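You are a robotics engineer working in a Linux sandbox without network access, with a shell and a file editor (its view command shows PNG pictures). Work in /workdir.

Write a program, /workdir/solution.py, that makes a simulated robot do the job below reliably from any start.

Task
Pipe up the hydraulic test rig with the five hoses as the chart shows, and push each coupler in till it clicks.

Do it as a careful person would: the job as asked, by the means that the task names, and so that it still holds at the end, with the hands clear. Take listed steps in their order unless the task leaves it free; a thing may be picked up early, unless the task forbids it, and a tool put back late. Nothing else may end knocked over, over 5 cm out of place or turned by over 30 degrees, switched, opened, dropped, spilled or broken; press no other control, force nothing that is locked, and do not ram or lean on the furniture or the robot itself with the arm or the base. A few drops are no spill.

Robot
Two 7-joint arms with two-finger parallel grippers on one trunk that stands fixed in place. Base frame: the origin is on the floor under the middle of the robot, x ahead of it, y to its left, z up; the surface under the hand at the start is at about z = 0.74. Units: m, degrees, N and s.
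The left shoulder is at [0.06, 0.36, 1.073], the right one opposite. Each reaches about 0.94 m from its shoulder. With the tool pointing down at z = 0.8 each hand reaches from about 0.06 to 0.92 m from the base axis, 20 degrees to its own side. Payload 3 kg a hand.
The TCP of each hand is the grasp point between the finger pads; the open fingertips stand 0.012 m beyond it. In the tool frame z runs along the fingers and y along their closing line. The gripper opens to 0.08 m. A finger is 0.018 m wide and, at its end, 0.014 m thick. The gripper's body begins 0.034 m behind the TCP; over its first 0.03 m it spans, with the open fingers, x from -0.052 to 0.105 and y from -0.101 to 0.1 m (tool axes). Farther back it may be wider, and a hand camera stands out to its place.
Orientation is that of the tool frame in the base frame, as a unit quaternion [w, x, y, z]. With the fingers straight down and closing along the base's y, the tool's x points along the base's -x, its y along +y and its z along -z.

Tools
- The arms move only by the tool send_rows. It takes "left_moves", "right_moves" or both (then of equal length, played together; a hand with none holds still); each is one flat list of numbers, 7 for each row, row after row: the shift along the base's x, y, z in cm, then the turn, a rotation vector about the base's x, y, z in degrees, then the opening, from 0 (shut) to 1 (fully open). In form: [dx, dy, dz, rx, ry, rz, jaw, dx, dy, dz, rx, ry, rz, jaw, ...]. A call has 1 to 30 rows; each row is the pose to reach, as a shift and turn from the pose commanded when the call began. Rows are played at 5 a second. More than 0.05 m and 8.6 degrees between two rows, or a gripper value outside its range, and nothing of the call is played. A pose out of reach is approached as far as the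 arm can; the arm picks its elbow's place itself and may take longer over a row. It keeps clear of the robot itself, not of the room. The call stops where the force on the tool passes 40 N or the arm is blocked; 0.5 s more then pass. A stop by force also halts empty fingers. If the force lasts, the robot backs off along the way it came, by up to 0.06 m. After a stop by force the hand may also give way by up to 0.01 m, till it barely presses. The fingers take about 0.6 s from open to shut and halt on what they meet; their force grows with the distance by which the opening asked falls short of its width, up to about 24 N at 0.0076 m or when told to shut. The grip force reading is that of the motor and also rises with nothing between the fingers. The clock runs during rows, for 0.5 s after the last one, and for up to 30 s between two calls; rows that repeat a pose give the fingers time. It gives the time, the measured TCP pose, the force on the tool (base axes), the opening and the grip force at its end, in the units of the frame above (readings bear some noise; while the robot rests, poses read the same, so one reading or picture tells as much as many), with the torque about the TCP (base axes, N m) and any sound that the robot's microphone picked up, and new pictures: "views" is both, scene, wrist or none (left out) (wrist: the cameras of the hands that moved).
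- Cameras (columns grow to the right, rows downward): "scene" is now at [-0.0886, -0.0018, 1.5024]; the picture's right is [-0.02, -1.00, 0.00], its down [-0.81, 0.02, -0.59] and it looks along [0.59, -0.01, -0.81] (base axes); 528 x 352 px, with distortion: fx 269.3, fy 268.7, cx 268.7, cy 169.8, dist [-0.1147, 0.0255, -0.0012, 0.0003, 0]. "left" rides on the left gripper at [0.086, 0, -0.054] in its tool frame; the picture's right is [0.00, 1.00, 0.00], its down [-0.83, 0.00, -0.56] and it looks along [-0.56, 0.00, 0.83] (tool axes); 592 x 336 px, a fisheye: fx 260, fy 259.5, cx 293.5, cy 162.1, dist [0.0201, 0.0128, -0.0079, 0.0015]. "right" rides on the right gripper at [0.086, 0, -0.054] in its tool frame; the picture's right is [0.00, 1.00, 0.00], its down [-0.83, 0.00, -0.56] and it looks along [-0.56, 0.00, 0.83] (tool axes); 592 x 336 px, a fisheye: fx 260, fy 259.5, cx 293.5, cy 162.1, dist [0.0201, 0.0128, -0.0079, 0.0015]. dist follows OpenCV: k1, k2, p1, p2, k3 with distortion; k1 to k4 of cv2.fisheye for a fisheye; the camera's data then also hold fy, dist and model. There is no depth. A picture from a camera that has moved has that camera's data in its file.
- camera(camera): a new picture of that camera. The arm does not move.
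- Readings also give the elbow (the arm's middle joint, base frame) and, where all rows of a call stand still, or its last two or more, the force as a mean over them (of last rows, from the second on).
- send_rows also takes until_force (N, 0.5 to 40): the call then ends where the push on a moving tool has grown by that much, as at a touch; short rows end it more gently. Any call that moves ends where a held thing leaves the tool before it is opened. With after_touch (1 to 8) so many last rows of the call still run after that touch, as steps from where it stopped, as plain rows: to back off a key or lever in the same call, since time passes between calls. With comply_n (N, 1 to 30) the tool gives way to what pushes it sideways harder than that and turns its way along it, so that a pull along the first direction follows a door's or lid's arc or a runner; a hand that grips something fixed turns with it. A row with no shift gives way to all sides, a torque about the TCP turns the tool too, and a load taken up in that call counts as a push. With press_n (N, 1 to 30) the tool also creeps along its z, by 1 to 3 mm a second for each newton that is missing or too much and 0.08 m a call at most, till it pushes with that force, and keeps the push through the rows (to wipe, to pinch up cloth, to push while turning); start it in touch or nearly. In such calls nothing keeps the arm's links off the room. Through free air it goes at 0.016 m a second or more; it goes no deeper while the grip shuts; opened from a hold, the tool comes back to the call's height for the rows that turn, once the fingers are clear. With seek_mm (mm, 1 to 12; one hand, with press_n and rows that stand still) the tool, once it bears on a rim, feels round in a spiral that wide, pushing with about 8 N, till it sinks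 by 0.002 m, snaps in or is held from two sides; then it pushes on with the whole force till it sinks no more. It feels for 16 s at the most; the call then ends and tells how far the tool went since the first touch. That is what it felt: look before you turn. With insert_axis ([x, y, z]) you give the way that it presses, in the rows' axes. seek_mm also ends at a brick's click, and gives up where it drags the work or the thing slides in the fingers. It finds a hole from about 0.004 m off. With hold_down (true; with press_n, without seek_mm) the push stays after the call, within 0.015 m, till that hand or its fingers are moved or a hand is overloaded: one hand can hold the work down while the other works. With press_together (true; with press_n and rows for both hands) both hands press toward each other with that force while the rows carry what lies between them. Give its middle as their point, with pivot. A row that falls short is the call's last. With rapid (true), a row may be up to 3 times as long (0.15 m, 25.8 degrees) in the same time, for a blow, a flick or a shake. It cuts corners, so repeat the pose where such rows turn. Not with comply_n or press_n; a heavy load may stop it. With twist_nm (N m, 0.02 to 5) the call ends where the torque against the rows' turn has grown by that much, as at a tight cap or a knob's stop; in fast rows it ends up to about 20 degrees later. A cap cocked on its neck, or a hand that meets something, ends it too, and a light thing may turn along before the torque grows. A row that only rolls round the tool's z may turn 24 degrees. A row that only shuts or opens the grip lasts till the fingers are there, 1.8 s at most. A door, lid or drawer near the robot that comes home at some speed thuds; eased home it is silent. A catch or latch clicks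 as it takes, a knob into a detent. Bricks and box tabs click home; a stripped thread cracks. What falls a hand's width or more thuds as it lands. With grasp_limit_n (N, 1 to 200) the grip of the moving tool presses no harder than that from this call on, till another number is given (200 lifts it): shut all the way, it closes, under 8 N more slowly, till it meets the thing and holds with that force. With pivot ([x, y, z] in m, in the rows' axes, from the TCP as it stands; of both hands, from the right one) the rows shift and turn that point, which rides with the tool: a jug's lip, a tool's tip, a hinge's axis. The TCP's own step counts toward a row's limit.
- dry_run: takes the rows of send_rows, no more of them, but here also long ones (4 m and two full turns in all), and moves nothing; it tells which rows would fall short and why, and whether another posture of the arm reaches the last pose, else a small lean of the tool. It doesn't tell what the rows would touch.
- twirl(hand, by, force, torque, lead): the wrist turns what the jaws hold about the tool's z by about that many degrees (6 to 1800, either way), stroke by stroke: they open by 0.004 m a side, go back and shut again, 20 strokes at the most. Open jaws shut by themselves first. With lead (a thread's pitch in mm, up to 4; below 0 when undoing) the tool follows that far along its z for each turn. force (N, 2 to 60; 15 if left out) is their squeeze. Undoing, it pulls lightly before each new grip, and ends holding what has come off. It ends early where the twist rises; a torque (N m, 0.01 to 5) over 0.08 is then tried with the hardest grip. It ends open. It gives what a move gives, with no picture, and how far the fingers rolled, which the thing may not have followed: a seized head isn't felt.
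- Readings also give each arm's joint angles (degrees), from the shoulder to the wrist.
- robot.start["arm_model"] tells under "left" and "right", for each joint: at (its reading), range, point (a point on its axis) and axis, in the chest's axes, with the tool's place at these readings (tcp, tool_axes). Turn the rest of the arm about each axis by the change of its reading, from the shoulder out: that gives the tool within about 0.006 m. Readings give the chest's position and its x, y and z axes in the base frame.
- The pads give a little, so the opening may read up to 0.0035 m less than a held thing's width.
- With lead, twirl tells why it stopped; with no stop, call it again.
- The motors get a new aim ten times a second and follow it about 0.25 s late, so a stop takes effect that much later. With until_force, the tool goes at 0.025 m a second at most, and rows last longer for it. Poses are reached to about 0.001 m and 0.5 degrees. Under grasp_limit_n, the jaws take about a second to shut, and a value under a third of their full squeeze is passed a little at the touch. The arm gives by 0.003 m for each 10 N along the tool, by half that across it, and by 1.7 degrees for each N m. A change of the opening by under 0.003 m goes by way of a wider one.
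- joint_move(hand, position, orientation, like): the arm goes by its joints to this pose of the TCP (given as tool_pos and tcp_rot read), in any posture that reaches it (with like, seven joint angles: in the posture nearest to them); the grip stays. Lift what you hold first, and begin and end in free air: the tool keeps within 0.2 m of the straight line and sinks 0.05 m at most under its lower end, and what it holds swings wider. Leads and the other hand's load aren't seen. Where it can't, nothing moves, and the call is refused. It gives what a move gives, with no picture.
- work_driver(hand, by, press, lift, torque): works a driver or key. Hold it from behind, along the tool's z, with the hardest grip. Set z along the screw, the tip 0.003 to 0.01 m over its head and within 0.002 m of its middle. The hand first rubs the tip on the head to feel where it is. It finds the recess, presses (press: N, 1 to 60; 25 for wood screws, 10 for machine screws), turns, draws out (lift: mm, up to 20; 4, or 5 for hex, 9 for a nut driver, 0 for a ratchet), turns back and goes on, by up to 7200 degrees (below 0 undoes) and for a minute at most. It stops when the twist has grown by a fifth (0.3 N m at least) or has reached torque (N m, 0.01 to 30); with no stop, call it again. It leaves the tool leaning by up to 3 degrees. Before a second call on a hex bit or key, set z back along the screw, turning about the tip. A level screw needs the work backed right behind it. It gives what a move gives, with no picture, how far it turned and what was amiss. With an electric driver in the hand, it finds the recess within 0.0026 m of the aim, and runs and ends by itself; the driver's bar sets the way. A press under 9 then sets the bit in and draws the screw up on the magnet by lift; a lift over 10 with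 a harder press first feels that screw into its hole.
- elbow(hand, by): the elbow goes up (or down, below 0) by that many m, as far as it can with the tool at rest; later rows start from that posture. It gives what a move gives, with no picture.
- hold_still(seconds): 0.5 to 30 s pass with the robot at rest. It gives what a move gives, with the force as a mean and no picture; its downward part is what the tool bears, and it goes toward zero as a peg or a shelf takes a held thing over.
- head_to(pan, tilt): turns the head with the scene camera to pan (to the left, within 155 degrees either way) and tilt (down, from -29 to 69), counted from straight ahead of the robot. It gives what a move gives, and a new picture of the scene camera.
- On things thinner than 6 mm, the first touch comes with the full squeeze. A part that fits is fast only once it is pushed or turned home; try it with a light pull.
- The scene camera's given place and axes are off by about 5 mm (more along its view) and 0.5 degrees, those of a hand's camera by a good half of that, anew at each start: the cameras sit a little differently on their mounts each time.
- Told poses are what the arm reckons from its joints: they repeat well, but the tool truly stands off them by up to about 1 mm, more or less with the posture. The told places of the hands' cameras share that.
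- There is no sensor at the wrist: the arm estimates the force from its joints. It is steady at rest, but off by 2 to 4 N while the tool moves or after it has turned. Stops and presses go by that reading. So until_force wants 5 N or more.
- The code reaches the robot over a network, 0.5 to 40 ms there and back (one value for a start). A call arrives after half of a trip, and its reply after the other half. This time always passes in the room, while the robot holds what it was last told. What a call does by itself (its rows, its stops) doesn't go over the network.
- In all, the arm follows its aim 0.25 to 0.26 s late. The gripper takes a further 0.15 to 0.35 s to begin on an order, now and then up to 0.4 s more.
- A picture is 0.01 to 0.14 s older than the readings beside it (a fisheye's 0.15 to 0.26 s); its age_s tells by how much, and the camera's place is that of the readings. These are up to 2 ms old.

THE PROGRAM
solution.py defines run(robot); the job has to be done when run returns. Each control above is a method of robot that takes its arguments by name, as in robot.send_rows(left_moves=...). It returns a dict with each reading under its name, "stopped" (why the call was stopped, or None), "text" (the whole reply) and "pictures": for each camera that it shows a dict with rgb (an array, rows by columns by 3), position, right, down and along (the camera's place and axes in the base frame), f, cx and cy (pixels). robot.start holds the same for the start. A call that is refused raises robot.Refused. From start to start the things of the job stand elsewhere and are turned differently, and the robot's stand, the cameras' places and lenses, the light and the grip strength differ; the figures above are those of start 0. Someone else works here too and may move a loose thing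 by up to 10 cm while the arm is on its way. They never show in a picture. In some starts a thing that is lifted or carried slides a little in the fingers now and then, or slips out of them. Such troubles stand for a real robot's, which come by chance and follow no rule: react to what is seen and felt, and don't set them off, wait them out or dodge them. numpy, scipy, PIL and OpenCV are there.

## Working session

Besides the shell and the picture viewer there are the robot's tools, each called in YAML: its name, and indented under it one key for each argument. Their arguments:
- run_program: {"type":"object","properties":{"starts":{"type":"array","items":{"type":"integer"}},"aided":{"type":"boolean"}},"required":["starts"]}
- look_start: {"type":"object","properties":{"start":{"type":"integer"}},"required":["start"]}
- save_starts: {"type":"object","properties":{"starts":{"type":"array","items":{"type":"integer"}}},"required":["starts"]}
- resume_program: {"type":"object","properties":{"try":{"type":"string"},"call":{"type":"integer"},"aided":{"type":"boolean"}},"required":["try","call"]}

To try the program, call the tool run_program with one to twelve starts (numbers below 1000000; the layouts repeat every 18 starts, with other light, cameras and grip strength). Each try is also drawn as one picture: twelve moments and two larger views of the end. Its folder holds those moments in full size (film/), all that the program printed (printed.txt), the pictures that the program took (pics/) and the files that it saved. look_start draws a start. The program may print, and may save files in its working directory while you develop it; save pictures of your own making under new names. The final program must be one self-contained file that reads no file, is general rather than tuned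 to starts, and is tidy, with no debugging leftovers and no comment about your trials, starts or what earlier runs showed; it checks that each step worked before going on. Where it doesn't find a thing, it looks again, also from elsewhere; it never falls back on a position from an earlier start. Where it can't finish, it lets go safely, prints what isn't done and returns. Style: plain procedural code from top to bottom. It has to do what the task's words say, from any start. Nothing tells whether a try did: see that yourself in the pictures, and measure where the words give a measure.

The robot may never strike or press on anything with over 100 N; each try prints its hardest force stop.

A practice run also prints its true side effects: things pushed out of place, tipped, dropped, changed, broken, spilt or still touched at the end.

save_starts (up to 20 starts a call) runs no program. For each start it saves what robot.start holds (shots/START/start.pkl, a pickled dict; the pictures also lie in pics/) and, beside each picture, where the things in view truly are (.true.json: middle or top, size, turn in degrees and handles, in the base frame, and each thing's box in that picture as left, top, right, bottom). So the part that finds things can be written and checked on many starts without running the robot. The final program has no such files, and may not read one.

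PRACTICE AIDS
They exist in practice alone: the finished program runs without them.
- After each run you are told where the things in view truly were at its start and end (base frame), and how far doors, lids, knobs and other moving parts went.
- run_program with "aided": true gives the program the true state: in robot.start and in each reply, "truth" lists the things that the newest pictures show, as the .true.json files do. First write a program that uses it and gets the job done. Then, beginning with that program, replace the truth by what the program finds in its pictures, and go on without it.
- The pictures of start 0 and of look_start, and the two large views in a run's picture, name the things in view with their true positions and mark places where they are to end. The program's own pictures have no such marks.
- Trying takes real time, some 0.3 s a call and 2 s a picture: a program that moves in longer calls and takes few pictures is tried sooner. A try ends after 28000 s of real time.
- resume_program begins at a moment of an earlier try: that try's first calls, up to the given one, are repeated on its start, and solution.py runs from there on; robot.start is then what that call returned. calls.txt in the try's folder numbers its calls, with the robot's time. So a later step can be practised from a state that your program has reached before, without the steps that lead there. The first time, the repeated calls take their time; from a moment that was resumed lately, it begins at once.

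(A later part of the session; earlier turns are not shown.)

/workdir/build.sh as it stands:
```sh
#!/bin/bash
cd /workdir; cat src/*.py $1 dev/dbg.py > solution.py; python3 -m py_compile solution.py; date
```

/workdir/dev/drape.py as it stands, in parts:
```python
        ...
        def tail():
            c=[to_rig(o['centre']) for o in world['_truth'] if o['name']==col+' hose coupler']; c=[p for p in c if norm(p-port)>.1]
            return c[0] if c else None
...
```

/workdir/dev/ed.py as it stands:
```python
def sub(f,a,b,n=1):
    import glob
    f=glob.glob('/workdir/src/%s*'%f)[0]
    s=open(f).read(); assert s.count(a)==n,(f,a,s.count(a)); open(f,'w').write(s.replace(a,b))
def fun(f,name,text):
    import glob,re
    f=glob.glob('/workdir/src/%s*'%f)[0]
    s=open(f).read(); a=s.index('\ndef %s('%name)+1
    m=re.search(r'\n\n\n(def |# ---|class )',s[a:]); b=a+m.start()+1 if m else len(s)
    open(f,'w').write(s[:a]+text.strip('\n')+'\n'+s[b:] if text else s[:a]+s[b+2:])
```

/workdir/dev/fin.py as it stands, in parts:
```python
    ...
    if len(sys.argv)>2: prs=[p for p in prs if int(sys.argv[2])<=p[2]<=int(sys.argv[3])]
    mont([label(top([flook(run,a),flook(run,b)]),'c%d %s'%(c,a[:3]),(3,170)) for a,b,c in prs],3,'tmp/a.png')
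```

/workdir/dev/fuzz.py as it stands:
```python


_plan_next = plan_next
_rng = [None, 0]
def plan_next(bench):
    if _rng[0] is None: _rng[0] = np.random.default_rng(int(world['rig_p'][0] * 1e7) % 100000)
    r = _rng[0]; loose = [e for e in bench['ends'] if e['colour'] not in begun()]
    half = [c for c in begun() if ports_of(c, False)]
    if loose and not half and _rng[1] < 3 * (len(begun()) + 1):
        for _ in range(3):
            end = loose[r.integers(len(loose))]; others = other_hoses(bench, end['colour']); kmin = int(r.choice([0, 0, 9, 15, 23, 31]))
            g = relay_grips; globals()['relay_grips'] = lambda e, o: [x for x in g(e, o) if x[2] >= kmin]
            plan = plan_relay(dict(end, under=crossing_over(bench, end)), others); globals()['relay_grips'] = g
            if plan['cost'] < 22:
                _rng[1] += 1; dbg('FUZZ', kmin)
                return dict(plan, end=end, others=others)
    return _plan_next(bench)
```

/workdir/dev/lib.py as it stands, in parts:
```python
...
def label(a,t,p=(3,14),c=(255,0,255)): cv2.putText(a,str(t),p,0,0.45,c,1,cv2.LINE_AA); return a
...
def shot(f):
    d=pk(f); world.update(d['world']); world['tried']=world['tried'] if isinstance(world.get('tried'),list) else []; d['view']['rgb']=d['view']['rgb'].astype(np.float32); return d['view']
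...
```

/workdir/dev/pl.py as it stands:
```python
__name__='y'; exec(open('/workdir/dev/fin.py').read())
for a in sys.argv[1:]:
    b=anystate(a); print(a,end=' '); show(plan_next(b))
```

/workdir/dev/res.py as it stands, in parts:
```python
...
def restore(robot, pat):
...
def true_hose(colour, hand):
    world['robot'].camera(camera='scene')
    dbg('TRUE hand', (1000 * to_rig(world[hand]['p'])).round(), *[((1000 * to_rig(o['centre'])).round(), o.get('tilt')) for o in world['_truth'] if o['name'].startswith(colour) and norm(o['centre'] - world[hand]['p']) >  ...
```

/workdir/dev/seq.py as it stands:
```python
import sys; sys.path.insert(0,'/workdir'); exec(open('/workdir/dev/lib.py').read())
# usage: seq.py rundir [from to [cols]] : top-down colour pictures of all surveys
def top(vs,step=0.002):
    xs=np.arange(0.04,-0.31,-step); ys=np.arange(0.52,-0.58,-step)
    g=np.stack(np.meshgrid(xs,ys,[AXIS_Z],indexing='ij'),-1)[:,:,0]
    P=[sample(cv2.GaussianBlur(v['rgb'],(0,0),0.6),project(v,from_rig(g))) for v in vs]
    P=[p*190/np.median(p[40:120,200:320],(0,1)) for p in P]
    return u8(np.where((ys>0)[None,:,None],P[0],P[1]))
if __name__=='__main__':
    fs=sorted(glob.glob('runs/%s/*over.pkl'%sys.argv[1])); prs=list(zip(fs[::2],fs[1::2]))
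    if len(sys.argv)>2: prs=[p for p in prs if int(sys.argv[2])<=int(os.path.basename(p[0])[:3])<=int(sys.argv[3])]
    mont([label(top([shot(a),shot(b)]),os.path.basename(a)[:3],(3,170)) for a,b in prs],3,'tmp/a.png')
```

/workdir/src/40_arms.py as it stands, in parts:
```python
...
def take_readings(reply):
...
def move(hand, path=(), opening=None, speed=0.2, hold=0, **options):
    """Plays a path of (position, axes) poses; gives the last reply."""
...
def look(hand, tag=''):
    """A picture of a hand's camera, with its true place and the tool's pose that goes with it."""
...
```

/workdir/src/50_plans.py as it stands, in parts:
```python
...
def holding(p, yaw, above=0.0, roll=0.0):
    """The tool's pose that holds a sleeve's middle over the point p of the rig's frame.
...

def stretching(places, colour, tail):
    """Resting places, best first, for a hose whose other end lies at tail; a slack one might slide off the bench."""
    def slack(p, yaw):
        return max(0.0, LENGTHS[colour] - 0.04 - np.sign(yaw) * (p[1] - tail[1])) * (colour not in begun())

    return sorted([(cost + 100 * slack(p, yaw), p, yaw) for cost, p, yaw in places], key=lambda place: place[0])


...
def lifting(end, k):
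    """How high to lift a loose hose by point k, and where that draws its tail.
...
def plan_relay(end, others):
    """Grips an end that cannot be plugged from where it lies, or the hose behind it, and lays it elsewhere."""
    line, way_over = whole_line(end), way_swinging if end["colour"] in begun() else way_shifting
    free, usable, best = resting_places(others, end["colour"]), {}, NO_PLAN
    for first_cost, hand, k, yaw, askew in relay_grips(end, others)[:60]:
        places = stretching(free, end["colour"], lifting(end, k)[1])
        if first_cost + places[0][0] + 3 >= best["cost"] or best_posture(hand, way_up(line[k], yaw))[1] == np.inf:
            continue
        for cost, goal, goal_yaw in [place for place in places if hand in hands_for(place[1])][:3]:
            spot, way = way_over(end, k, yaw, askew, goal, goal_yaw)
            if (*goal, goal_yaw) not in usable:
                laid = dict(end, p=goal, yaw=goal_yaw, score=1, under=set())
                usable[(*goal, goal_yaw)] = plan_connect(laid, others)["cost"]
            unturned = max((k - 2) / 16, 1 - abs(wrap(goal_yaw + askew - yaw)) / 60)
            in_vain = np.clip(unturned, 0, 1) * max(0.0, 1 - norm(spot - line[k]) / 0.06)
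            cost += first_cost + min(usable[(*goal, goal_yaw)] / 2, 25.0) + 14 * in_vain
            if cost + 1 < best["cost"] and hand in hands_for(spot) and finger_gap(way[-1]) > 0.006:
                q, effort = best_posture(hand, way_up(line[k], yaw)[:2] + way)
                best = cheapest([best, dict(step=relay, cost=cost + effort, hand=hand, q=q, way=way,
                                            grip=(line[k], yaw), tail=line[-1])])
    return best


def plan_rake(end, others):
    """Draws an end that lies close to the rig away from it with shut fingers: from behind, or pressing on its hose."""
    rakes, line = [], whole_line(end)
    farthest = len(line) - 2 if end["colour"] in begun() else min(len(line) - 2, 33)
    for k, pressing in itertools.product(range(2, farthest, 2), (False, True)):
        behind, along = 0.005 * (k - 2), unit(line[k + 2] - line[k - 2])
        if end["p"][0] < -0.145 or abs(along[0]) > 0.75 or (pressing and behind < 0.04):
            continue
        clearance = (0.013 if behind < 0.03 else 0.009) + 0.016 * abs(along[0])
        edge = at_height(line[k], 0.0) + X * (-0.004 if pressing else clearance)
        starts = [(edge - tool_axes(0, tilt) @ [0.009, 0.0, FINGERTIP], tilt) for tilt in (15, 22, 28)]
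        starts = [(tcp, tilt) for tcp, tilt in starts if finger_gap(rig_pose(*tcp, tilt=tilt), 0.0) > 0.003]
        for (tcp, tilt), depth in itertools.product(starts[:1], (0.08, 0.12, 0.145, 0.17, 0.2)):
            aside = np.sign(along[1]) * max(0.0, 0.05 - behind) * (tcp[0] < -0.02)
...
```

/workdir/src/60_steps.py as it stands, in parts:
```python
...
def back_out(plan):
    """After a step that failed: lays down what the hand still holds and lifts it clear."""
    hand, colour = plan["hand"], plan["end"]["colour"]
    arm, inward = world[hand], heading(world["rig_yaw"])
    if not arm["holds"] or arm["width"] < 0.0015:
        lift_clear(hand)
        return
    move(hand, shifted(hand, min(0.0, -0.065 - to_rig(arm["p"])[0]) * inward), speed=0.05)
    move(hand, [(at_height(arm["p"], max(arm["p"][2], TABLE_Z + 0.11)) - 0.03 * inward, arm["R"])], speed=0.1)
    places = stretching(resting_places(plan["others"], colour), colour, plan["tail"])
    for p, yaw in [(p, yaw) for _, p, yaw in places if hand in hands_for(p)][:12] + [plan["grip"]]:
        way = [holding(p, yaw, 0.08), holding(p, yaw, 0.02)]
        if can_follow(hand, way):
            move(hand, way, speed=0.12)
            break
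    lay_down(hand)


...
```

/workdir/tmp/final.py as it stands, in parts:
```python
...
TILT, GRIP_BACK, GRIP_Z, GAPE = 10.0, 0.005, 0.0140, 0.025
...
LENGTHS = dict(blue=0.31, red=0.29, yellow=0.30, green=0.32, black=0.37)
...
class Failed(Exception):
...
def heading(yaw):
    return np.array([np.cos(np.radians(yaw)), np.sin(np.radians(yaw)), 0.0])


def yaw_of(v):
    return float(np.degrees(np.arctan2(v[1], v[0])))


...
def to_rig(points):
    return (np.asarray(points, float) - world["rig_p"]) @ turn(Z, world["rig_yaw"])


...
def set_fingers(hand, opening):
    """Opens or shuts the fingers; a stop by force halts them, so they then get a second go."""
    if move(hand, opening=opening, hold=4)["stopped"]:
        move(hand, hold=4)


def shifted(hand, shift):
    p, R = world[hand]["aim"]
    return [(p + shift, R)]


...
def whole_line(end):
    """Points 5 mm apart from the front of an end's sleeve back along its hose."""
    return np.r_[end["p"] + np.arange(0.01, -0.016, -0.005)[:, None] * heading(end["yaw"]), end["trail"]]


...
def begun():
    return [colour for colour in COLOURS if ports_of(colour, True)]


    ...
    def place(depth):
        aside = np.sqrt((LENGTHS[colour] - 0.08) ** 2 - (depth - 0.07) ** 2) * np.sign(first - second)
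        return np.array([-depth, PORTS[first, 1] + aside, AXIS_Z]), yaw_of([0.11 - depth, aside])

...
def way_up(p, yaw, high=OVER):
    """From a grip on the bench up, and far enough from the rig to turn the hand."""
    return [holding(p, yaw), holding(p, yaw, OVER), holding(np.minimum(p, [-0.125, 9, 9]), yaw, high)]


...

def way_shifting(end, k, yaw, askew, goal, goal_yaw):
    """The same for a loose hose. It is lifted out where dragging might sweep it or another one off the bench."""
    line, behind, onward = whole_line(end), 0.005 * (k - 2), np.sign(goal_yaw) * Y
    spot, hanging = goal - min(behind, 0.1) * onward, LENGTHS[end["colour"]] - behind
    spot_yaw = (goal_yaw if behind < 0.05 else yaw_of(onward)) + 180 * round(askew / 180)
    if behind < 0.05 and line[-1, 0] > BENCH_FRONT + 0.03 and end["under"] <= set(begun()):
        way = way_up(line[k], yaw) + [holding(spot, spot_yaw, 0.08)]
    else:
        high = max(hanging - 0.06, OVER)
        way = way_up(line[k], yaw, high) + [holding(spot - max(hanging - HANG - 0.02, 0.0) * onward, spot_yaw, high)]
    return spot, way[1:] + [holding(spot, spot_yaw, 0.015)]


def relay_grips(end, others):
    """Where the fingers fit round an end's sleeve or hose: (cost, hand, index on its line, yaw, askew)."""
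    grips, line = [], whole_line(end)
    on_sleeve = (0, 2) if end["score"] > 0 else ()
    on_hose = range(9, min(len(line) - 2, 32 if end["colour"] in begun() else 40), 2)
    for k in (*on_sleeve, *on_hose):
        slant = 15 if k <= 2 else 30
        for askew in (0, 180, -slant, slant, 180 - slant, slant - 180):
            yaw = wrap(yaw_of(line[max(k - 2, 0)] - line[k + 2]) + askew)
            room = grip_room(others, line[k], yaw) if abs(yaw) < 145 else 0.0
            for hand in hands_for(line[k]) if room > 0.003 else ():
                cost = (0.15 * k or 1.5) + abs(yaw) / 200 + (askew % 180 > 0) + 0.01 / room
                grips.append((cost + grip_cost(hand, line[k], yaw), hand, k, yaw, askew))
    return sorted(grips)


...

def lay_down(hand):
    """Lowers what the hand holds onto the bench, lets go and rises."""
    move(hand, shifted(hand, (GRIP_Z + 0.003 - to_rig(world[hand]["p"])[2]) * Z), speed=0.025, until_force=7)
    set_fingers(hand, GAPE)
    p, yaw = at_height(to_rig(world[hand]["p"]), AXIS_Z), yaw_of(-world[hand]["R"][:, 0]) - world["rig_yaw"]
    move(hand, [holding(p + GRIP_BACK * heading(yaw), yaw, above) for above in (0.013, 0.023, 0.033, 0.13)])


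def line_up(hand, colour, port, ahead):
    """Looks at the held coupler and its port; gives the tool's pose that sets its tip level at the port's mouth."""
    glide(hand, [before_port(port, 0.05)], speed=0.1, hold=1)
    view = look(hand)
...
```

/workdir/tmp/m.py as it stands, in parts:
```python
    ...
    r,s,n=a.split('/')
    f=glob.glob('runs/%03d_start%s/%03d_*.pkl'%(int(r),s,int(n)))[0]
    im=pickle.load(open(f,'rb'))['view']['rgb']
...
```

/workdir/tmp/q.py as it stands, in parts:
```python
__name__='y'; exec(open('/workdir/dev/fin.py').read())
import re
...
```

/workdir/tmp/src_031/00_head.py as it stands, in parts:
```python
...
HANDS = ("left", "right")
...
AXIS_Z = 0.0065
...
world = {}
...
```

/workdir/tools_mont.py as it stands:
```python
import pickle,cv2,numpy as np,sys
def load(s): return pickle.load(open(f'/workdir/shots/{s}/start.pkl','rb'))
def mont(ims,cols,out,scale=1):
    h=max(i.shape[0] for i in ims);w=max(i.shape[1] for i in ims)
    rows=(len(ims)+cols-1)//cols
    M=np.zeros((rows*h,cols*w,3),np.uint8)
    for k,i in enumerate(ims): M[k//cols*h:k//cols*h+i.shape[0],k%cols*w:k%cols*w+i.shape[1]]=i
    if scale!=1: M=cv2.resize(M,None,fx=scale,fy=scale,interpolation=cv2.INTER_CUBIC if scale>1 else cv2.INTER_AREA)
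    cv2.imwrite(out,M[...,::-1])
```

run_program:
  starts: [102,104,2,8]
  aided: true

```text
start 102: the program ran to its end; ended at 873 s after 433 calls; force stops 2, the hardest at 40 N; side effects: blue hose a on the floor; picture: runs/032_start102/film.png
truly, at the start (base frame, m): blue hose middle [0.32, 0.189, 0.744]; blue hose coupler middle [0.323, 0.339, 0.746], turned 52.0 degrees; blue hose coupler middle [0.317, 0.039, 0.746], turned 56.0 degrees; red hose middle [0.442, 0.122, 0.744]; red hose coupler middle [0.473, 0.258, 0.746], turned 14.0 degrees; red hose coupler middle [0.411, -0.015, 0.746], turned 125.0 degrees; yellow hose middle [0.484, -0.354, 0.744]; yellow hose coupler middle [0.45, -0.213, 0.746], turned 74.0 degrees; yellow hose coupler middle [0.518, -0.495, 0.746], turned 65.0 degrees; green hose middle [0.423, 0.158, 0.745]; green hose coupler middle [0.393, 0.31, 0.746], turned -176.0 degrees; green hose coupler middle [0.452, 0.006, 0.747], turned -58.0 degrees; black hose middle [0.414, -0.226, 0.744]; black hose coupler middle [0.468, -0.055, 0.746], turned 47.0 degrees; black hose coupler middle [0.359, -0.398, 0.746], turned 78.0 degrees; hose chart middle [0.748, -0.044, 0.873], turned -90.0 degrees
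truly, at the end (base frame, m): red hose middle [0.431, 0.053, 0.779]; red hose coupler middle [0.501, -0.007, 0.79], turned 99.0 degrees; red hose coupler middle [0.5, 0.125, 0.79], turned -55.0 degrees; yellow hose middle [0.439, -0.131, 0.777]; yellow hose coupler middle [0.5, -0.195, 0.79], turned -92.0 degrees; yellow hose coupler middle [0.5, -0.044, 0.79], turned -89.0 degrees; green hose middle [0.432, -0.18, 0.779]; green hose coupler middle [0.5, -0.265, 0.79], turned -91.0 degrees; green hose coupler middle [0.5, -0.081, 0.79], turned -83.0 degrees; black hose middle [0.437, -0.242, 0.785]; black hose coupler middle [0.5, -0.118, 0.79], turned 90.0 degrees; black hose coupler middle [0.5, -0.37, 0.79], turned -91.0 degrees
Not connected: TANK, T

start 104: the program ran to its end; ended at 795 s after 429 calls; force stops 0; side effects: yellow hose b on the floor; picture: runs/032_start104/film.png
truly, at the start (base frame, m): blue hose middle [0.428, 0.192, 0.744]; blue hose coupler middle [0.407, 0.341, 0.746], turned 118.0 degrees; blue hose coupler middle [0.434, 0.041, 0.746], turned 108.0 degrees; red hose middle [0.548, 0.157, 0.744]; red hose coupler middle [0.586, 0.29, 0.746], turned 10.0 degrees; red hose coupler middle [0.526, 0.016, 0.746], turned 92.0 degrees; yellow hose middle [0.465, -0.254, 0.744]; yellow hose coupler middle [0.471, -0.109, 0.746], turned 38.0 degrees; yellow hose coupler middle [0.46, -0.399, 0.746], turned 25.0 degrees; green hose middle [0.404, -0.003, 0.744]; green hose coupler middle [0.36, 0.144, 0.746], turned 95.0 degrees; green hose coupler middle [0.424, -0.157, 0.746], turned 81.0 degrees; black hose middle [0.484, -0.425, 0.744]; black hose coupler middle [0.448, -0.249, 0.746], turned 95.0 degrees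; black hose coupler middle [0.512, -0.603, 0.746], turned 106.0 degrees; hose chart middle [0.861, -0.13, 0.873], turned -89.0 degrees
truly, at the end (base frame, m): blue hose middle [0.481, 0.121, 0.785]; blue hose coupler middle [0.55, 0.195, 0.79], turned -91.0 degrees; blue hose coupler middle [0.551, 0.03, 0.79], turned 60.0 degrees; red hose middle [0.482, 0.057, 0.794]; red hose coupler middle [0.551, -0.007, 0.79], turned 90.0 degrees; red hose coupler middle [0.551, 0.125, 0.79], turned 90.0 degrees; green hose middle [0.481, -0.169, 0.781]; green hose coupler middle [0.55, -0.265, 0.79], turned 88.0 degrees; green hose coupler middle [0.551, -0.081, 0.79], turned -18.0 degrees; black hose middle [0.484, -0.25, 0.781]; black hose coupler middle [0.55, -0.118, 0.791], turned -91.0 degrees; black hose coupler middle [0.551, -0.37, 0.79], turned -88.0 degrees
Trying anew: the blue coupler has slid in the fingers
Not connected: A, UP

start 2: the program ran to its end; ended at 933 s after 490 calls; force stops 0; side effects: none; picture: runs/032_start2/film.png
truly, at the start (base frame, m): blue hose middle [0.435, 0.142, 0.744]; blue hose coupler middle [0.455, 0.291, 0.746], turned 41.0 degrees; blue hose coupler middle [0.424, -0.006, 0.746], turned 60.0 degrees; red hose middle [0.616, 0.225, 0.744]; red hose coupler middle [0.623, 0.365, 0.746], turned 40.0 degrees; red hose coupler middle [0.609, 0.086, 0.746], turned 53.0 degrees; yellow hose middle [0.479, -0.058, 0.744]; yellow hose coupler middle [0.449, 0.085, 0.746], turned 89.0 degrees; yellow hose coupler middle [0.523, -0.196, 0.746], turned 120.0 degrees; green hose middle [0.604, 0.348, 0.744]; green hose coupler middle [0.615, 0.503, 0.746], turned 44.0 degrees; green hose coupler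 middle [0.593, 0.194, 0.746], turned 82.0 degrees; black hose middle [0.576, -0.119, 0.744]; black hose coupler middle [0.54, 0.057, 0.746], turned 73.0 degrees; black hose coupler middle [0.611, -0.296, 0.746], turned 107.0 degrees
truly, at the end (base frame, m): blue hose middle [0.581, 0.265, 0.78]; blue hose coupler middle [0.65, 0.345, 0.79], turned 90.0 degrees; blue hose coupler middle [0.65, 0.18, 0.79], turned 90.0 degrees; red hose middle [0.58, 0.214, 0.785]; red hose coupler middle [0.65, 0.275, 0.79], turned -90.0 degrees; red hose coupler middle [0.65, 0.143, 0.79], turned -91.0 degrees; yellow hose middle [0.581, 0.035, 0.785]; yellow hose coupler middle [0.651, 0.106, 0.79], turned -90.0 degrees; yellow hose coupler middle [0.65, -0.045, 0.79], turned -90.0 degrees; green hose middle [0.583, -0.03, 0.777]; green hose coupler middle [0.65, 0.069, 0.79], turned 3.0 degrees; green hose coupler middle [0.651, -0.115, 0.79], turned 90.0 degrees; black hose middle [0.584, -0.095, 0.773]; black hose coupler middle [0.651, 0.032, 0.789], turned 86.0 degrees; black hose coupler middle [0.651, -0.22, 0.79], turned -89.0 degrees; hose chart middle [0.942, 0.002, 0.873], turned -87.0 degrees
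All ten couplers are in.

start 8: the program ran to its end; ended at 884 s after 457 calls; force stops 0; side effects: none; picture: runs/032_start8/film.png
truly, at the start (base frame, m): blue hose middle [0.362, 0.321, 0.744]; blue hose coupler middle [0.361, 0.471, 0.746], turned 53.0 degrees; blue hose coupler middle [0.363, 0.172, 0.746], turned 58.0 degrees; red hose middle [0.501, 0.283, 0.744]; red hose coupler middle [0.504, 0.423, 0.746], turned -41.0 degrees; red hose coupler middle [0.496, 0.143, 0.746], turned 45.0 degrees; yellow hose middle [0.479, -0.176, 0.744]; yellow hose coupler middle [0.475, -0.031, 0.746], turned 62.0 degrees; yellow hose coupler middle [0.483, -0.321, 0.746], turned 53.0 degrees; green hose middle [0.507, 0.383, 0.744]; green hose coupler middle [0.502, 0.538, 0.746], turned 65.0 degrees; green hose coupler middle [0.513, 0.229, 0.747], turned -84.0 degrees; black hose middle [0.37, -0.072, 0.744]; black hose coupler middle [0.347, 0.107, 0.746], turned 69.0 degrees; black hose coupler middle [0.393, -0.251, 0.746], turned 103.0 degrees; hose chart middle [0.821, -0.03, 0.873], turned -86.0 degrees
truly, at the end (base frame, m): blue hose middle [0.481, 0.258, 0.777]; blue hose coupler middle [0.55, 0.18, 0.79], turned 87.0 degrees; blue hose coupler middle [0.55, 0.345, 0.79], turned -163.0 degrees; red hose middle [0.481, 0.217, 0.782]; red hose coupler middle [0.551, 0.275, 0.79], turned -73.0 degrees; red hose coupler middle [0.55, 0.143, 0.79], turned 107.0 degrees; yellow hose middle [0.482, 0.023, 0.779]; yellow hose coupler middle [0.551, 0.106, 0.79], turned -147.0 degrees; yellow hose coupler middle [0.55, -0.045, 0.79], turned 25.0 degrees; green hose middle [0.481, -0.018, 0.786]; green hose coupler middle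 [0.551, -0.115, 0.79], turned -88.0 degrees; green hose coupler middle [0.551, 0.069, 0.791], turned -91.0 degrees; black hose middle [0.484, -0.097, 0.779]; black hose coupler middle [0.55, -0.22, 0.79], turned 90.0 degrees; black hose coupler middle [0.551, 0.032, 0.79], turned 89.0 degrees; hose chart middle [0.821, -0.03, 0.873], turned -86.0 degrees
All ten couplers are in.
```

```bash
cd /workdir && cat > dev/edge.py <<'E'
import re,sys,glob
# for every step on a loose hose: the frontmost coupler that it moved
for d in sorted(sum([glob.glob('/workdir/runs/'+a) for a in sys.argv[1:]],[])):
    L=[l for l in open(d+'/log.txt') if re.search('ENDS|PLAN|FAILED',l)]; n=0; hist=[]
    E=lambda l:[(c,int(x),int(y),int(w),float(s)) for c,x,y,w,s in re.findall(r'(\w+)\((-?\d+),(-?\d+),(-?\d+)\)([\d.]+)',l)]
    for i,l in enumerate(L):
        m=re.search(r'c(\d+)\] PLAN (\d+) (\w+) (\w+) (\w+) (.*)',l)
        if not m: continue
        a=E(L[i-1]); nx=[x for x in L[i+1:] if 'ENDS' in x]
        if not nx: continue
        b=E(nx[0]); c=m[5][:3]
        moved=[e for e in b if not any(o[0]==e[0] and abs(o[1]-e[1])+abs(o[2]-e[2])<8 for o in a) and sum(o[0]==e[0] for o in a)==2 and not (m[3]=='connect' and e[0]==c)]
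        lost=[k for k in {e[0] for e in a} if sum(e[0]==k for e in b)==0 and not (m[3]=='connect' and k==c)]
        if m[3]=='relay' and sum(e[0]==c for e in a)==2: hist.append(min([e[1] for e in moved]+[0]))
        if lost or any(e[1]<-232 for e in moved): print(d[-12:],'c'+m[1],m[2],m[3],m[4][0],c,re.sub(r'\s+',' ',m[6]).replace('0.','.'),'=>',[e[:4] for e in moved if e[0]==c or e[1]<-232],'LOST' if lost else '',*lost)
    print(d[-12:],sorted(hist))
E
python3 dev/edge.py '032*'; grep -h "passed its limit" runs/032_start102/log.txt | cut -c1-130
```

```text
032_start102 c126 24 relay r blu [-.193 .08 ] at -200,184,-90 far [-.186 .36 ] cost 1.7 => [] LOST blu
032_start102 [-196, -188, -188, -185, -181, -179, -178, -169, -168, -162, -162, -161, -156, 0]
032_start104 c51 11 relay r yel [-.101 -.353] at -86,-182,48 far [-.089 -.084] cost 12.6 => [] LOST yel
032_start104 [-221, -202, -193, -181, -173, -170, -166, -165, -162, -162, -153, -151, -136]
s/032_start2 c123 24 relay l gre [-.046 .396] at -45,341,-81 far [-.067 .106] cost 19.1 => [('blu', -238, -30, -114), ('gre', -111, 180, 75), ('gre', -224, -106, -105)] 
s/032_start2 c153 28 connect r gre [-.11 .18] DOWN far [-.16 .001] cost 6.7 => [('blu', -233, -25, -114)] 
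s/032_start2 c177 33 connect r gre [-.173 -.017] B far [-.173 -.017] cost -9.6 => [('blu', -239, -31, -114)] 
s/032_start2 [-238, -229, -215, -213, -202, -196, -195, -175, -172, -171, -169, -165, -160, -149, -146]
s/032_start8 c140 26 relay l blu [-.165 .068] at -175,212,106 far [-.164 .35 ] cost 1.6 => [('blu', -170, 276, 99), ('blu', -236, 15, -162)] 
s/032_start8 c155 28 relay r bla [-.221 -.211] at -242,-149,117 far [-.226 .117] cost 5.7 => [('bla', -163, -343, -96), ('bla', -248, -3, 123)] 
s/032_start8 c307 54 relay r gre [-.156 -.047] at -128,89,58 far [-.088 .235] cost 7.9 => [('gre', -134, 70, 60), ('gre', -259, -112, 156)] 
s/032_start8 [-259, -248, -236, -222, -206, -206, -203, -201, -196, -188, -184, -161, -159]
[699 c342]    . send_ r [-159.5, -85.0, 27.4] F [0.4, 0.9, 2.6] w 0.0244 0.0 q 13 19 25 159 22 1 -76 STOP stopped in row 1 (right 
[700 c343]    . send_ r [-158.9, -85.7, 26.4] F [0.4, 0.4, -0.8] w 0.0167 0.0 q 13 19 24 159 22 1 -76 STOP stopped in row 1 (right
```

```bash
cd /workdir && cat > dev/ba.py <<'E'
__name__='y'; exec(open('/workdir/dev/fin.py').read())
import re
# before / after of steps, with the hand's path drawn in: ba.py run/start/pic ...
ims=[]
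for a in sys.argv[1:]:
    r,s,n=a.split('/'); d='runs/%03d_start%s'%(int(r),s); n=int(n); T=open(d+'/log.txt').read()
    over=[int(m) for m in re.findall(r'pic (\d+) over left',T)]; nx=[k for k in over if k>n][0]
    seg=T[T.index('PLAN %d '%n):T.index('pic %d over'%nx)]
    P=[(json.loads(m),w) for m,w in re.findall(r'send_ . (\[[^\]]*\]) F \[[^\]]*\] w (\S+)',seg)]
    print(a,*['(%d,%d,%d|%.1f)'%(*p,1000*float(w)) for p,w in P if p[2]<250],re.findall('heard.*',seg))
    for k in (n,nx):
        im=top([shot('%s/%03d_over.pkl'%(d,j)) for j in (k,k+1)])
        for p,w in P:
            if p[2]<20: cv2.circle(im,(int((520-p[1])/2),int((40-p[0])/2)),5,(255,0,255),1)
        ims.append(label(im,'%s/%d'%(s,k),(3,170)))
mont(ims,2,'tmp/a.png')
E
python3 dev/ba.py 32/102/24 32/104/11 32/8/26 32/8/54 32/2/24; grep -E "c3(3[6-9]|4[0-5])\]" runs/032_start102/log.txt | cut -c1-160
```

```text
32/102/24 (-199,189,30|31.0) (-200,189,14|31.0) (-200,189,14|2.3) (-160,-34,29|2.3) (-159,-34,18|2.3) (-159,-35,16|25.4) (-159,-35,143|25.3) ['heard: thud', 'heard: thud']
32/104/11 (-90,-186,30|24.9) (-89,-186,14|24.9) (-89,-186,14|2.7) (-179,19,97|2.7) (-185,44,29|2.7) (-185,45,16|2.7) (-185,45,17|24.6) (-185,44,143|24.6) ['heard: thud, thud']
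32/8/26 (-174,207,29|33.0) (-174,207,13|33.0) (-174,207,13|2.2) (-160,114,29|2.1) (-160,115,16|2.1) (-160,115,16|25.1) (-160,115,143|25.1) []
32/8/54 (-130,85,29|33.0) (-130,85,14|33.0) (-130,85,14|2.2) (-159,-85,29|2.2) (-160,-85,16|2.2) (-160,-85,16|25.2) (-160,-85,143|25.2) []
32/2/24 (-46,346,30|33.0) (-47,346,14|33.0) (-47,345,14|3.0) (-179,94,139|3.0) (-210,-50,28|3.0) (-210,-50,17|3.0) (-210,-50,17|25.0) (-210,-50,144|25.0) []
[687 c336]    . joint r [-129.2, -211.5, 128.8] F [0.9, 0.5, -0.5] w 0.0 24.2 q 6 -10 13 165 20 27 -54 
[689 c337]    . send_ r [-129.5, -211.8, 30.2] F [0.3, -0.5, -0.8] w 0.033 0.1 q -7 17 31 163 46 -4 -78 
[691 c338]    . send_ r [-129.5, -211.1, 14.4] F [0.3, 0.5, -0.4] w 0.033 0.0 q -19 27 41 163 43 -16 -80 
[693 c339]    . send_ r [-129.5, -211.8, 14.1] F [-0.1, 0.6, 0.6] w 0.0025 35.1 q -20 27 41 163 43 -16 -80 
[697 c340]    . send_ r [-160.4, -85.0, 29.3] F [-0.4, 0.3, 1.4] w 0.0025 35.0 q 13 18 25 159 22 2 -75 
[698 c341]    . send_ r [-158.1, -85.6, 27.1] F [0.8, -0.9, 1.6] w 0.0025 35.1 q 13 19 25 159 22 1 -76 STOP stopped in row 3 (right hand): the force on the tool
[699 c342]    . send_ r [-159.5, -85.0, 27.4] F [0.4, 0.9, 2.6] w 0.0244 0.0 q 13 19 25 159 22 1 -76 STOP stopped in row 1 (right hand): the force on the tool p
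[700 c343]    . send_ r [-158.9, -85.7, 26.4] F [0.4, 0.4, -0.8] w 0.0167 0.0 q 13 19 24 159 22 1 -76 STOP stopped in row 1 (right hand): the force on the tool 
[701 c344]    . send_ r [-159.1, -85.5, 143.9] F [0.4, 0.9, -1.8] w 0.0247 0.0 q 15 -8 23 159 23 32 -72 
[704 c345]    . joint r [-80.1, -260.5, 260.4] F [0.6, 3.3, -3.3] w 0.0247 0.1 q 3 -11 4 140 3 74 5 
```

View /workdir/tmp/a.png

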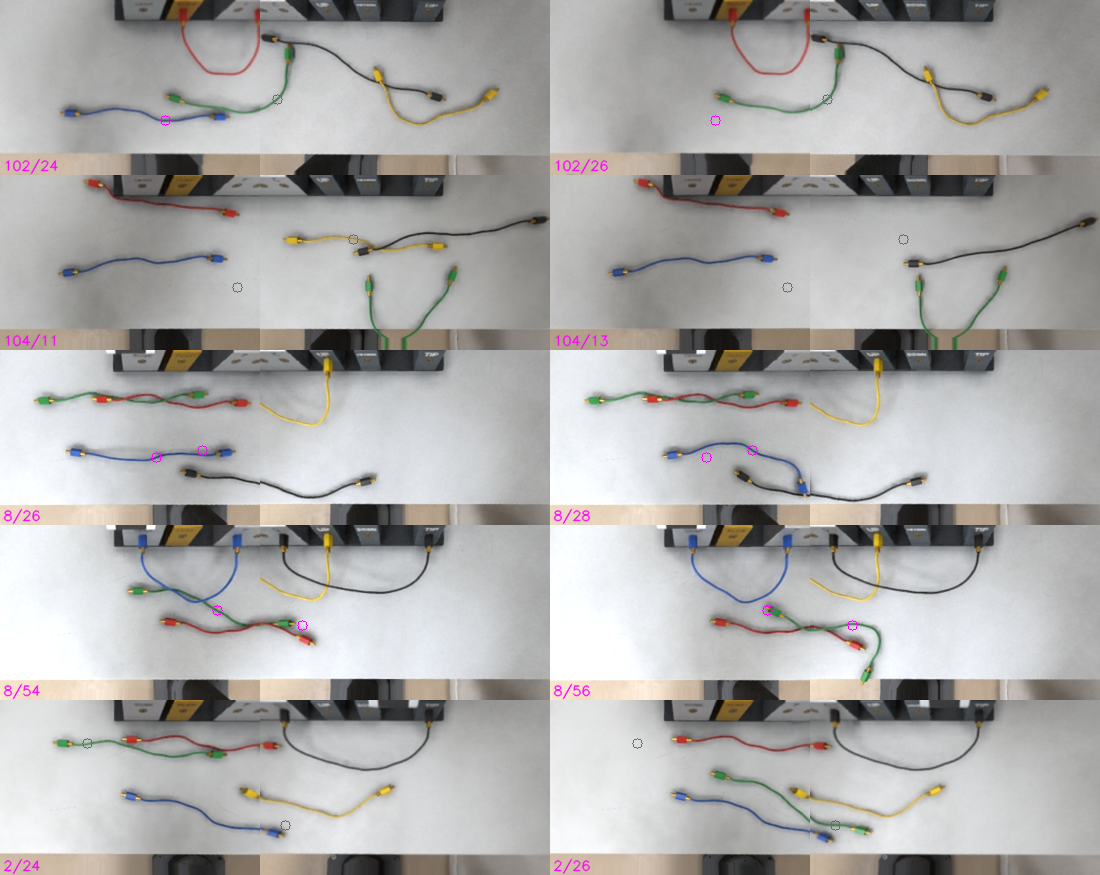

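```bash
cd /workdir && grep -E "c1(2[6-9]|3[0-9])\]" runs/032_start102/log.txt | sed -E 's/ F \[[^]]*\]//' | cut -c1-200; grep -E "c(5[5-9]|6[0-5])\]" runs/032_start104/log.txt | sed -E 's/ F \[[^]]*\]//' | cut -c1-200; grep -E "PLAN (7|9) " runs/032_start104/log.txt; grep -c "heard: thud" runs/02[2-5]*/log.txt runs/03[02]*/log.txt | awk -F: '{s+=$2} END{print s}'
```

```text
[236 c126] pic 25 over right
[236 c126] ENDS blu(-193,80,-90)2.2 blu(-185,381,90)2.2 yel(-149,-459,-51)2.6 yel(-112,-236,27)2.5 gre(-66,-56,-3)2.6 gre(-156,170,72)2.2 bla(-153,-353,-108)2.7 bla(-35,-13,78)2.5
[236 c126] FUZZ 9
[236 c126] PLAN 24 relay right blue [-0.193  0.08 ] at -200,184,-90 far [-0.186  0.36 ] cost 10.7
[242 c127]    . joint l [-99.3, 499.5, 280.1] w 0.0 26.8 q -13 -24 -1 149 -3 64 -12 
[247 c128]    . joint r [-200.5, 189.1, 128.8] w 0.0 27.6 q 4 42 60 117 -31 52 -190 
[249 c129]    . send_ r [-199.8, 189.2, 30.2] w 0.031 0.0 q 21 47 44 113 -46 48 -178 
[251 c130]    . send_ r [-200.8, 189.2, 14.4] w 0.031 0.0 q 24 48 41 112 -48 49 -174 
[252 c131]    . send_ r [-200.8, 189.2, 14.5] w 0.0023 34.9 q 24 48 41 112 -48 49 -174 
[256 c132]    . send_ r [-160.0, -34.5, 29.5] w 0.0023 35.3 q -7 29 45 144 -57 34 -182 
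[258 c133]    . send_ r [-159.9, -34.9, 18.0] w 0.0023 34.3 q -5 31 42 143 -60 34 -180 
[259 c134]    . send_ r [-159.9, -35.1, 16.7] w 0.0254 0.1 q -5 32 42 143 -60 34 -180 
[261 c135]    . send_ r [-159.8, -35.3, 143.6] w 0.0253 0.0 q -50 9 94 150 -25 40 -205  heard: thud
[267 c136]    . joint r [-80.1, -260.5, 260.1] w 0.0253 0.0 q 4 -11 3 140 4 73 5  heard: thud
[269 c137]    . send_ r [-80.1, -260.5, 260.1] w 0.0 24.5 q 4 -11 3 140 4 73 5 
[270 c138]    . joint l [-79.7, 259.6, 260.0] w 0.0 27.0 q 15 -8 3 137 8 73 15 
[270 c139] pic 26 over left
[95 c55]    . send_ r [-89.8, -186.8, 14.8] w 0.0249 0.1 q 68 34 -39 142 89 23 -101 
[96 c56]    . send_ r [-89.9, -186.8, 14.9] w 0.0027 43.2 q 68 34 -39 142 89 23 -101 
[101 c57]    . send_ r [-179.5, 19.9, 97.7] w 0.0027 42.4 q 127 53 -74 136 60 53 84 
[103 c58]    . send_ r [-185.2, 44.9, 29.2] w 0.0027 43.7 q 120 60 -64 129 66 53 100 
[104 c59]    . send_ r [-185.3, 45.4, 16.3] w 0.0027 43.2 q 119 61 -62 128 68 52 100 
[106 c60]    . send_ r [-185.4, 45.2, 17.0] w 0.0246 0.2 q 119 62 -62 128 68 53 99 
[107 c61]    . send_ r [-185.5, 44.9, 143.8] w 0.0246 0.0 q 130 54 -81 132 55 63 104 
[111 c62]    . joint r [-80.0, -260.1, 389.5] w 0.0246 0.1 q 6 -10 1 118 3 94 6  heard: thud, thud
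[112 c63]    . joint r [-79.9, -260.1, 260.3] w 0.0246 0.1 q 6 -3 1 130 3 75 5 
[114 c64]    . send_ r [-80.0, -260.2, 260.3] w 0.0 33.9 q 6 -4 1 131 3 74 6 
[116 c65]    . joint l [-80.2, 260.4, 260.1] w 0.0 32.0 q 12 0 5 127 6 74 14 
[23 c21] PLAN 7 relay left green [-0.137 -0.11 ] at -138,-75,-79 far [-0.193  0.167] cost 5.9
[48 c35] PLAN 9 relay right green [-0.193  0.16 ] at -193,159,105 far [-0.18  -0.131] cost 5.7
9
```

```bash
cd /workdir && cat > tmp/x.py <<'E'

def run(robot):
    restore(robot,'032_start102/025_over'); take_readings(robot.start)
    for h in HANDS: world[h]['aim']=(world[h]['p'],world[h]['R'])
    h='right'; world[h]['opening']=0.0
    g=np.array([-.2,.184,AXIS_Z]); s=np.array([-.16,-.04,AXIS_Z])
    for p,z in ((g,.07),(g,.145),((g+s)/2,.11),(s,.08),(s,.05),(s,.015),(s,.003)):
        move(h,[holding(p,-90,z)],speed=.15); true_hose('blue',h)
    look('right','x'); look('left','x')
E
./build.sh "dev/res.py tmp/x.py"
```

```text
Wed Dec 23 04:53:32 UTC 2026
```

resume_program:
  try: "032_start102"
  call: 131
  aided: true

```text
start 102: the program ran to its end; ended at 262 s after 16 calls; force stops 0; side effects: blue hose is still touched; picture: runs/033_start102/film.png
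truly, at the start (base frame, m): blue hose middle [0.32, 0.189, 0.744]; blue hose coupler middle [0.323, 0.339, 0.746], turned 52.0 degrees; blue hose coupler middle [0.317, 0.039, 0.746], turned 56.0 degrees; red hose middle [0.442, 0.122, 0.744]; red hose coupler middle [0.473, 0.258, 0.746], turned 14.0 degrees; red hose coupler middle [0.411, -0.015, 0.746], turned 125.0 degrees; yellow hose middle [0.484, -0.354, 0.744]; yellow hose coupler middle [0.45, -0.213, 0.746], turned 74.0 degrees; yellow hose coupler middle [0.518, -0.495, 0.746], turned 65.0 degrees; green hose middle [0.423, 0.158, 0.745]; green hose coupler middle [0.393, 0.31, 0.746], turned -176.0 degrees; green hose coupler middle [0.452, 0.006, 0.747], turned -58.0 degrees; black hose middle [0.414, -0.226, 0.744]; black hose coupler middle [0.468, -0.055, 0.746], turned 47.0 degrees; black hose coupler middle [0.359, -0.398, 0.746], turned 78.0 degrees; hose chart middle [0.748, -0.044, 0.873], turned -90.0 degrees
truly, at the end (base frame, m): blue hose middle [0.331, -0.023, 0.749]; blue hose coupler middle [0.332, 0.11, 0.747], turned -3.0 degrees; blue hose coupler middle [0.343, -0.031, 0.748], turned -20.0 degrees; red hose middle [0.431, 0.053, 0.779]; red hose coupler middle [0.501, -0.007, 0.79], turned 108.0 degrees; red hose coupler middle [0.5, 0.125, 0.79], turned -48.0 degrees; yellow hose middle [0.331, -0.377, 0.745]; yellow hose coupler middle [0.402, -0.28, 0.747], turned 24.0 degrees; yellow hose coupler middle [0.364, -0.505, 0.746], turned 26.0 degrees; green hose middle [0.349, -0.014, 0.747]; green hose coupler middle [0.354, 0.129, 0.746], turned -22.0 degrees; green hose coupler middle [0.444, -0.101, 0.747], turned -94.0 degrees; black hose middle [0.418, -0.229,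 0.744]; black hose coupler middle [0.475, -0.06, 0.746], turned 138.0 degrees; black hose coupler middle [0.359, -0.397, 0.746], turned 58.0 degrees; hose chart middle [0.748, -0.044, 0.873], turned -90.0 degrees
```

```bash
cd /workdir && d=$(ls -d runs/033*); grep -E "TRUE|CRASH|Error" $d/log.txt | sed 's/array//g'; python3 - <<'E'
exec(open('/workdir/dev/lib.py').read())
fs=sorted(glob.glob('runs/033*/pics/*.png'))
mont([cv2.imread(f)[...,::-1].copy() for f in fs[-3:]],3,'tmp/a.png')
E
```

```text
[254 c128] TRUE hand [-201.  190.   84.] (([-201.,  235.,   43.]), None) (([-179.,  373.,    8.]), 77) (([-200.,  106.,   13.]), 58)
[256 c130] TRUE hand [-199.  190.  159.] (([-200.,  215.,   90.]), None) (([-178.,  307.,    9.]), 69) (([-210.,  151.,   54.]), 17)
[258 c132] TRUE hand [-179.   77.  123.] (([-182.,  116.,   66.]), None) (([-180.,  242.,    9.]), 70) (([-178.,   24.,   24.]), 24)
[259 c134] TRUE hand [-159.  -34.   94.] (([-168.,   15.,   43.]), None) (([-178.,  144.,    8.]), 80) (([-172.,   -2.,   12.]), 61)
[260 c136] TRUE hand [-159.  -35.   63.] (([-171.,   18.,   22.]), None) (([-179.,  151.,    7.]), 87) (([-172.,    5.,    8.]), 87)
[261 c138] TRUE hand [-159.  -34.   29.] (([-178.,   23.,   10.]), None) (([-176.,  156.,    6.]), 90) (([-167.,   13.,    7.]), 95)
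[262 c140] TRUE hand [-159.  -35.   17.] (([-179.,   22.,    9.]), None) (([-177.,  155.,    7.]), 90) (([-167.,   13.,    8.]), 94)
```

View /workdir/tmp/a.png

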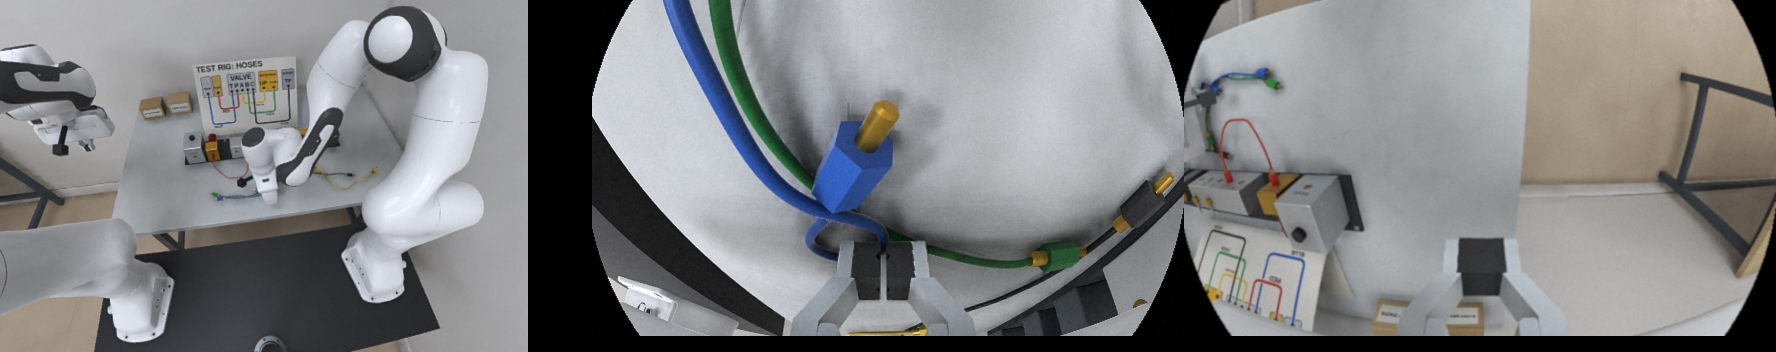

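```bash
cd /workdir && cat > tmp/e.py <<'E'
exec(open('/workdir/dev/ed.py').read())
fun('50','stretching','''
def stretching(places, colour, grip, tail):
    """Resting places, best first, for a hose that runs from grip to tail.

    A loose one is to end up stretched, or it might slide off the bench; turning it round takes a longer pull.
    """
    def slack(p, onward):
        needed = LENGTHS[colour] + (0.1 if onward * (tail[1] - grip[1]) > 0 else -0.04)
        return 0.0 if colour in begun() else max(0.0, needed - onward * (p[1] - tail[1]))

    return sorted([(cost + 100 * slack(p, np.sign(yaw)), p, yaw) for cost, p, yaw in places], key=lambda place: place[0])
''')
fun('50','way_shifting','''
def way_shifting(end, k, yaw, askew, goal, goal_yaw):
    """The spot and the way for a grip on point k of a loose hose that bring its end to goal.

    The end ahead of the fingers is carried clear of the bench and laid down backward, so that it does not curl round them.
    """
    behind, onward = 0.005 * (k - 2), np.sign(goal_yaw) * Y
    spot, beyond = goal - behind * onward, 0.7 * max(0.0, behind - 0.04) * onward
    spot_yaw = (goal_yaw if behind < 0.05 else yaw_of(onward)) + 180 * round(askew / 180)
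    rise = way_up(whole_line(end)[k], yaw, lifting(end, k)[0])[1:]
    return spot, rise + [holding(spot + beyond, spot_yaw, max(0.08, behind + 0.03)),
                         holding(spot, spot_yaw, 0.05), holding(spot, spot_yaw, 0.015)]
''')
sub('50','''is carried clear of the bench and laid down backward, so that it does not curl round them.''','''is carried clear of the bench and laid down backward, or it would curl round them.''')
sub('50','32 if end["colour"] in begun() else 40','32 if end["colour"] in begun() else 22')
sub('50','stretching(free, end["colour"], lifting','stretching(free, end["colour"], line[k], lifting')
sub('50','''    farthest = len(line) - 2 if end["colour"] in begun() else min(len(line) - 2, 33)
    for k, pressing in itertools.product(range(2, farthest, 2), (False, True)):
''','''    for k, pressing in itertools.product(range(2, len(line) - 2, 2), (False, True)):
''')
sub('50','''    return sorted([(cost + 100 * slack(p, np.sign(yaw)), p, yaw) for cost, p, yaw in places], key=lambda place: place[0])
''','''    places = [(cost + 100 * slack(p, np.sign(yaw)), p, yaw) for cost, p, yaw in places]
    return sorted(places, key=lambda place: place[0])
''')
sub('60','colour, plan["tail"])','colour, to_rig(arm["p"]), plan["tail"])')
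fun('60','lay_down','''
def lay_down(hand):
    """Lowers what the hand holds onto the bench, lets go and rises."""
    arm = world[hand]
    if move(hand, shifted(hand, (GRIP_Z + 0.003 - to_rig(arm["p"])[2]) * Z), speed=0.025, until_force=7)["stopped"]:
        move(hand, shifted(hand, 0.002 * Z))
    set_fingers(hand, GAPE)
    yaw = yaw_of(-arm["R"][:, 0]) - world["rig_yaw"]
    p = to_rig(arm["p"]) + GRIP_BACK * heading(yaw) + (AXIS_Z - GRIP_Z) * Z
    move(hand, [holding(p, yaw, above) for above in (0.01, 0.02, 0.03, 0.127)])
''')
E
python3 tmp/e.py; sed -i 's/\[0, 0, 9, 15, 23, 31\]/[0, 0, 9, 13, 17, 21]/' dev/fuzz.py; python3 dev/make_final.py tmp/final.py; NOT=C python3 dev/pl.py 22/30/39 24/48/56 30/66/27 30/66/29 30/80/50 30/68/41 31/104/c283; grep -B12 -A14 "has slid" runs/032_start104/log.txt | sed -E 's/ F \[[^]]*\]//; s/ q [-0-9 ]+//' | cut -c1-150;  ./build.sh dev/fuzz.py
```

```text
lines 1556 over 120: 0 max 120 single quotes []
22/30/39 rake right green end [-51.   4.] grip [-153.  -16.] 0 None cost 11.2
24/48/56 relay right green end [-163. -182.] grip [-163. -182.] 111 None cost 10.7
30/66/27 relay right black end [-153. -353.] grip [-153. -353.] 72 None cost 11.2
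30/66/29 relay right black end [-153. -355.] grip [-153. -355.] 72 None cost 16.5
30/80/50 relay left red end [-50. 144.] grip [-113.  214.] -39 None cost 10.6
30/68/41 relay left blue end [-175.   45.] grip [-157.  173.] 36 None cost 12.9
31/104/c283 rake right black end [-83. -38.] grip [ -95. -234.] 0 None cost 9.9
[477 c254]    . send_ l [-161.3, 102.2, 14.3] w 0.033 0.1
[478 c255]    . send_ l [-161.3, 102.2, 14.3] w 0.0135 42.5
[483 c256]    . send_ l [-54.9, -82.8, 236.7] w 0.0135 43.2
[487 c257]    . send_ l [-84.4, 240.8, 105.9] w 0.0135 43.3
[487 c258] pic 46 tail_blue left
[487 c258] NOTE tail None
[489 c259]    . send_ l [-64.4, 238.8, 56.6] w 0.0135 43.1
[489 c260] pic 47 held_blue left
[489 c260] fit blue [ 0.   0.   0.9 -0.1 -2.9  0. ] sharp 2.03 tone 0.82 0.77
[489 c260] fit blue [ 0.2  0.1  2.4 -1.7 10.8  0. ] sharp 1.82 tone 0.73 0.80
[489 c260] fit blue [ -0.4  -0.1  -2.9  -1.4 -12.   -0. ] sharp 1.80 tone 0.32 0.77
[489 c260] ring [-0.   1.2 -1.3] ahead 0.0059
[489 c260] FAILED the blue coupler has slid in the fingers
[491 c261]    . send_ l [-65.5, 239.3, 56.7] w 0.0135 43.0
[492 c262]    . send_ l [-95.2, 239.3, 108.9] w 0.0135 43.3
[495 c263]    . send_ l [-161.3, 295.0, 33.7] w 0.0135 43.1
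[496 c264]    . send_ l [-161.4, 295.2, 17.6] w 0.0135 43.4
[498 c265]    . send_ l [-161.4, 295.3, 17.6] w 0.0255 0.1
[500 c266]    . send_ l [-161.3, 296.2, 144.2] w 0.0255 0.0
[503 c267]    . joint l [-80.1, 259.7, 260.3] w 0.0255 0.1
[505 c268]    . send_ l [-79.9, 259.7, 260.3] w 0.0 30.1
[507 c269]    . joint r [-80.3, -261.0, 260.0] w 0.0 29.3
[507 c270] pic 48 over left
[507 c271] pic 49 over right
[507 c271] ENDS blu(-161,305,78)2.5 blu(-205,22,-117)2.4 red(-36,61,-102)2.6 red(24,336,72)2.3
[507 c271]   option blue connect [-0.161  0.305] 78.0 left 0 cost 4.4
[507 c271]   option blue connect [-0.205  0.022] -117.0 left 0 cost 4.1
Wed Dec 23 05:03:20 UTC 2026
```

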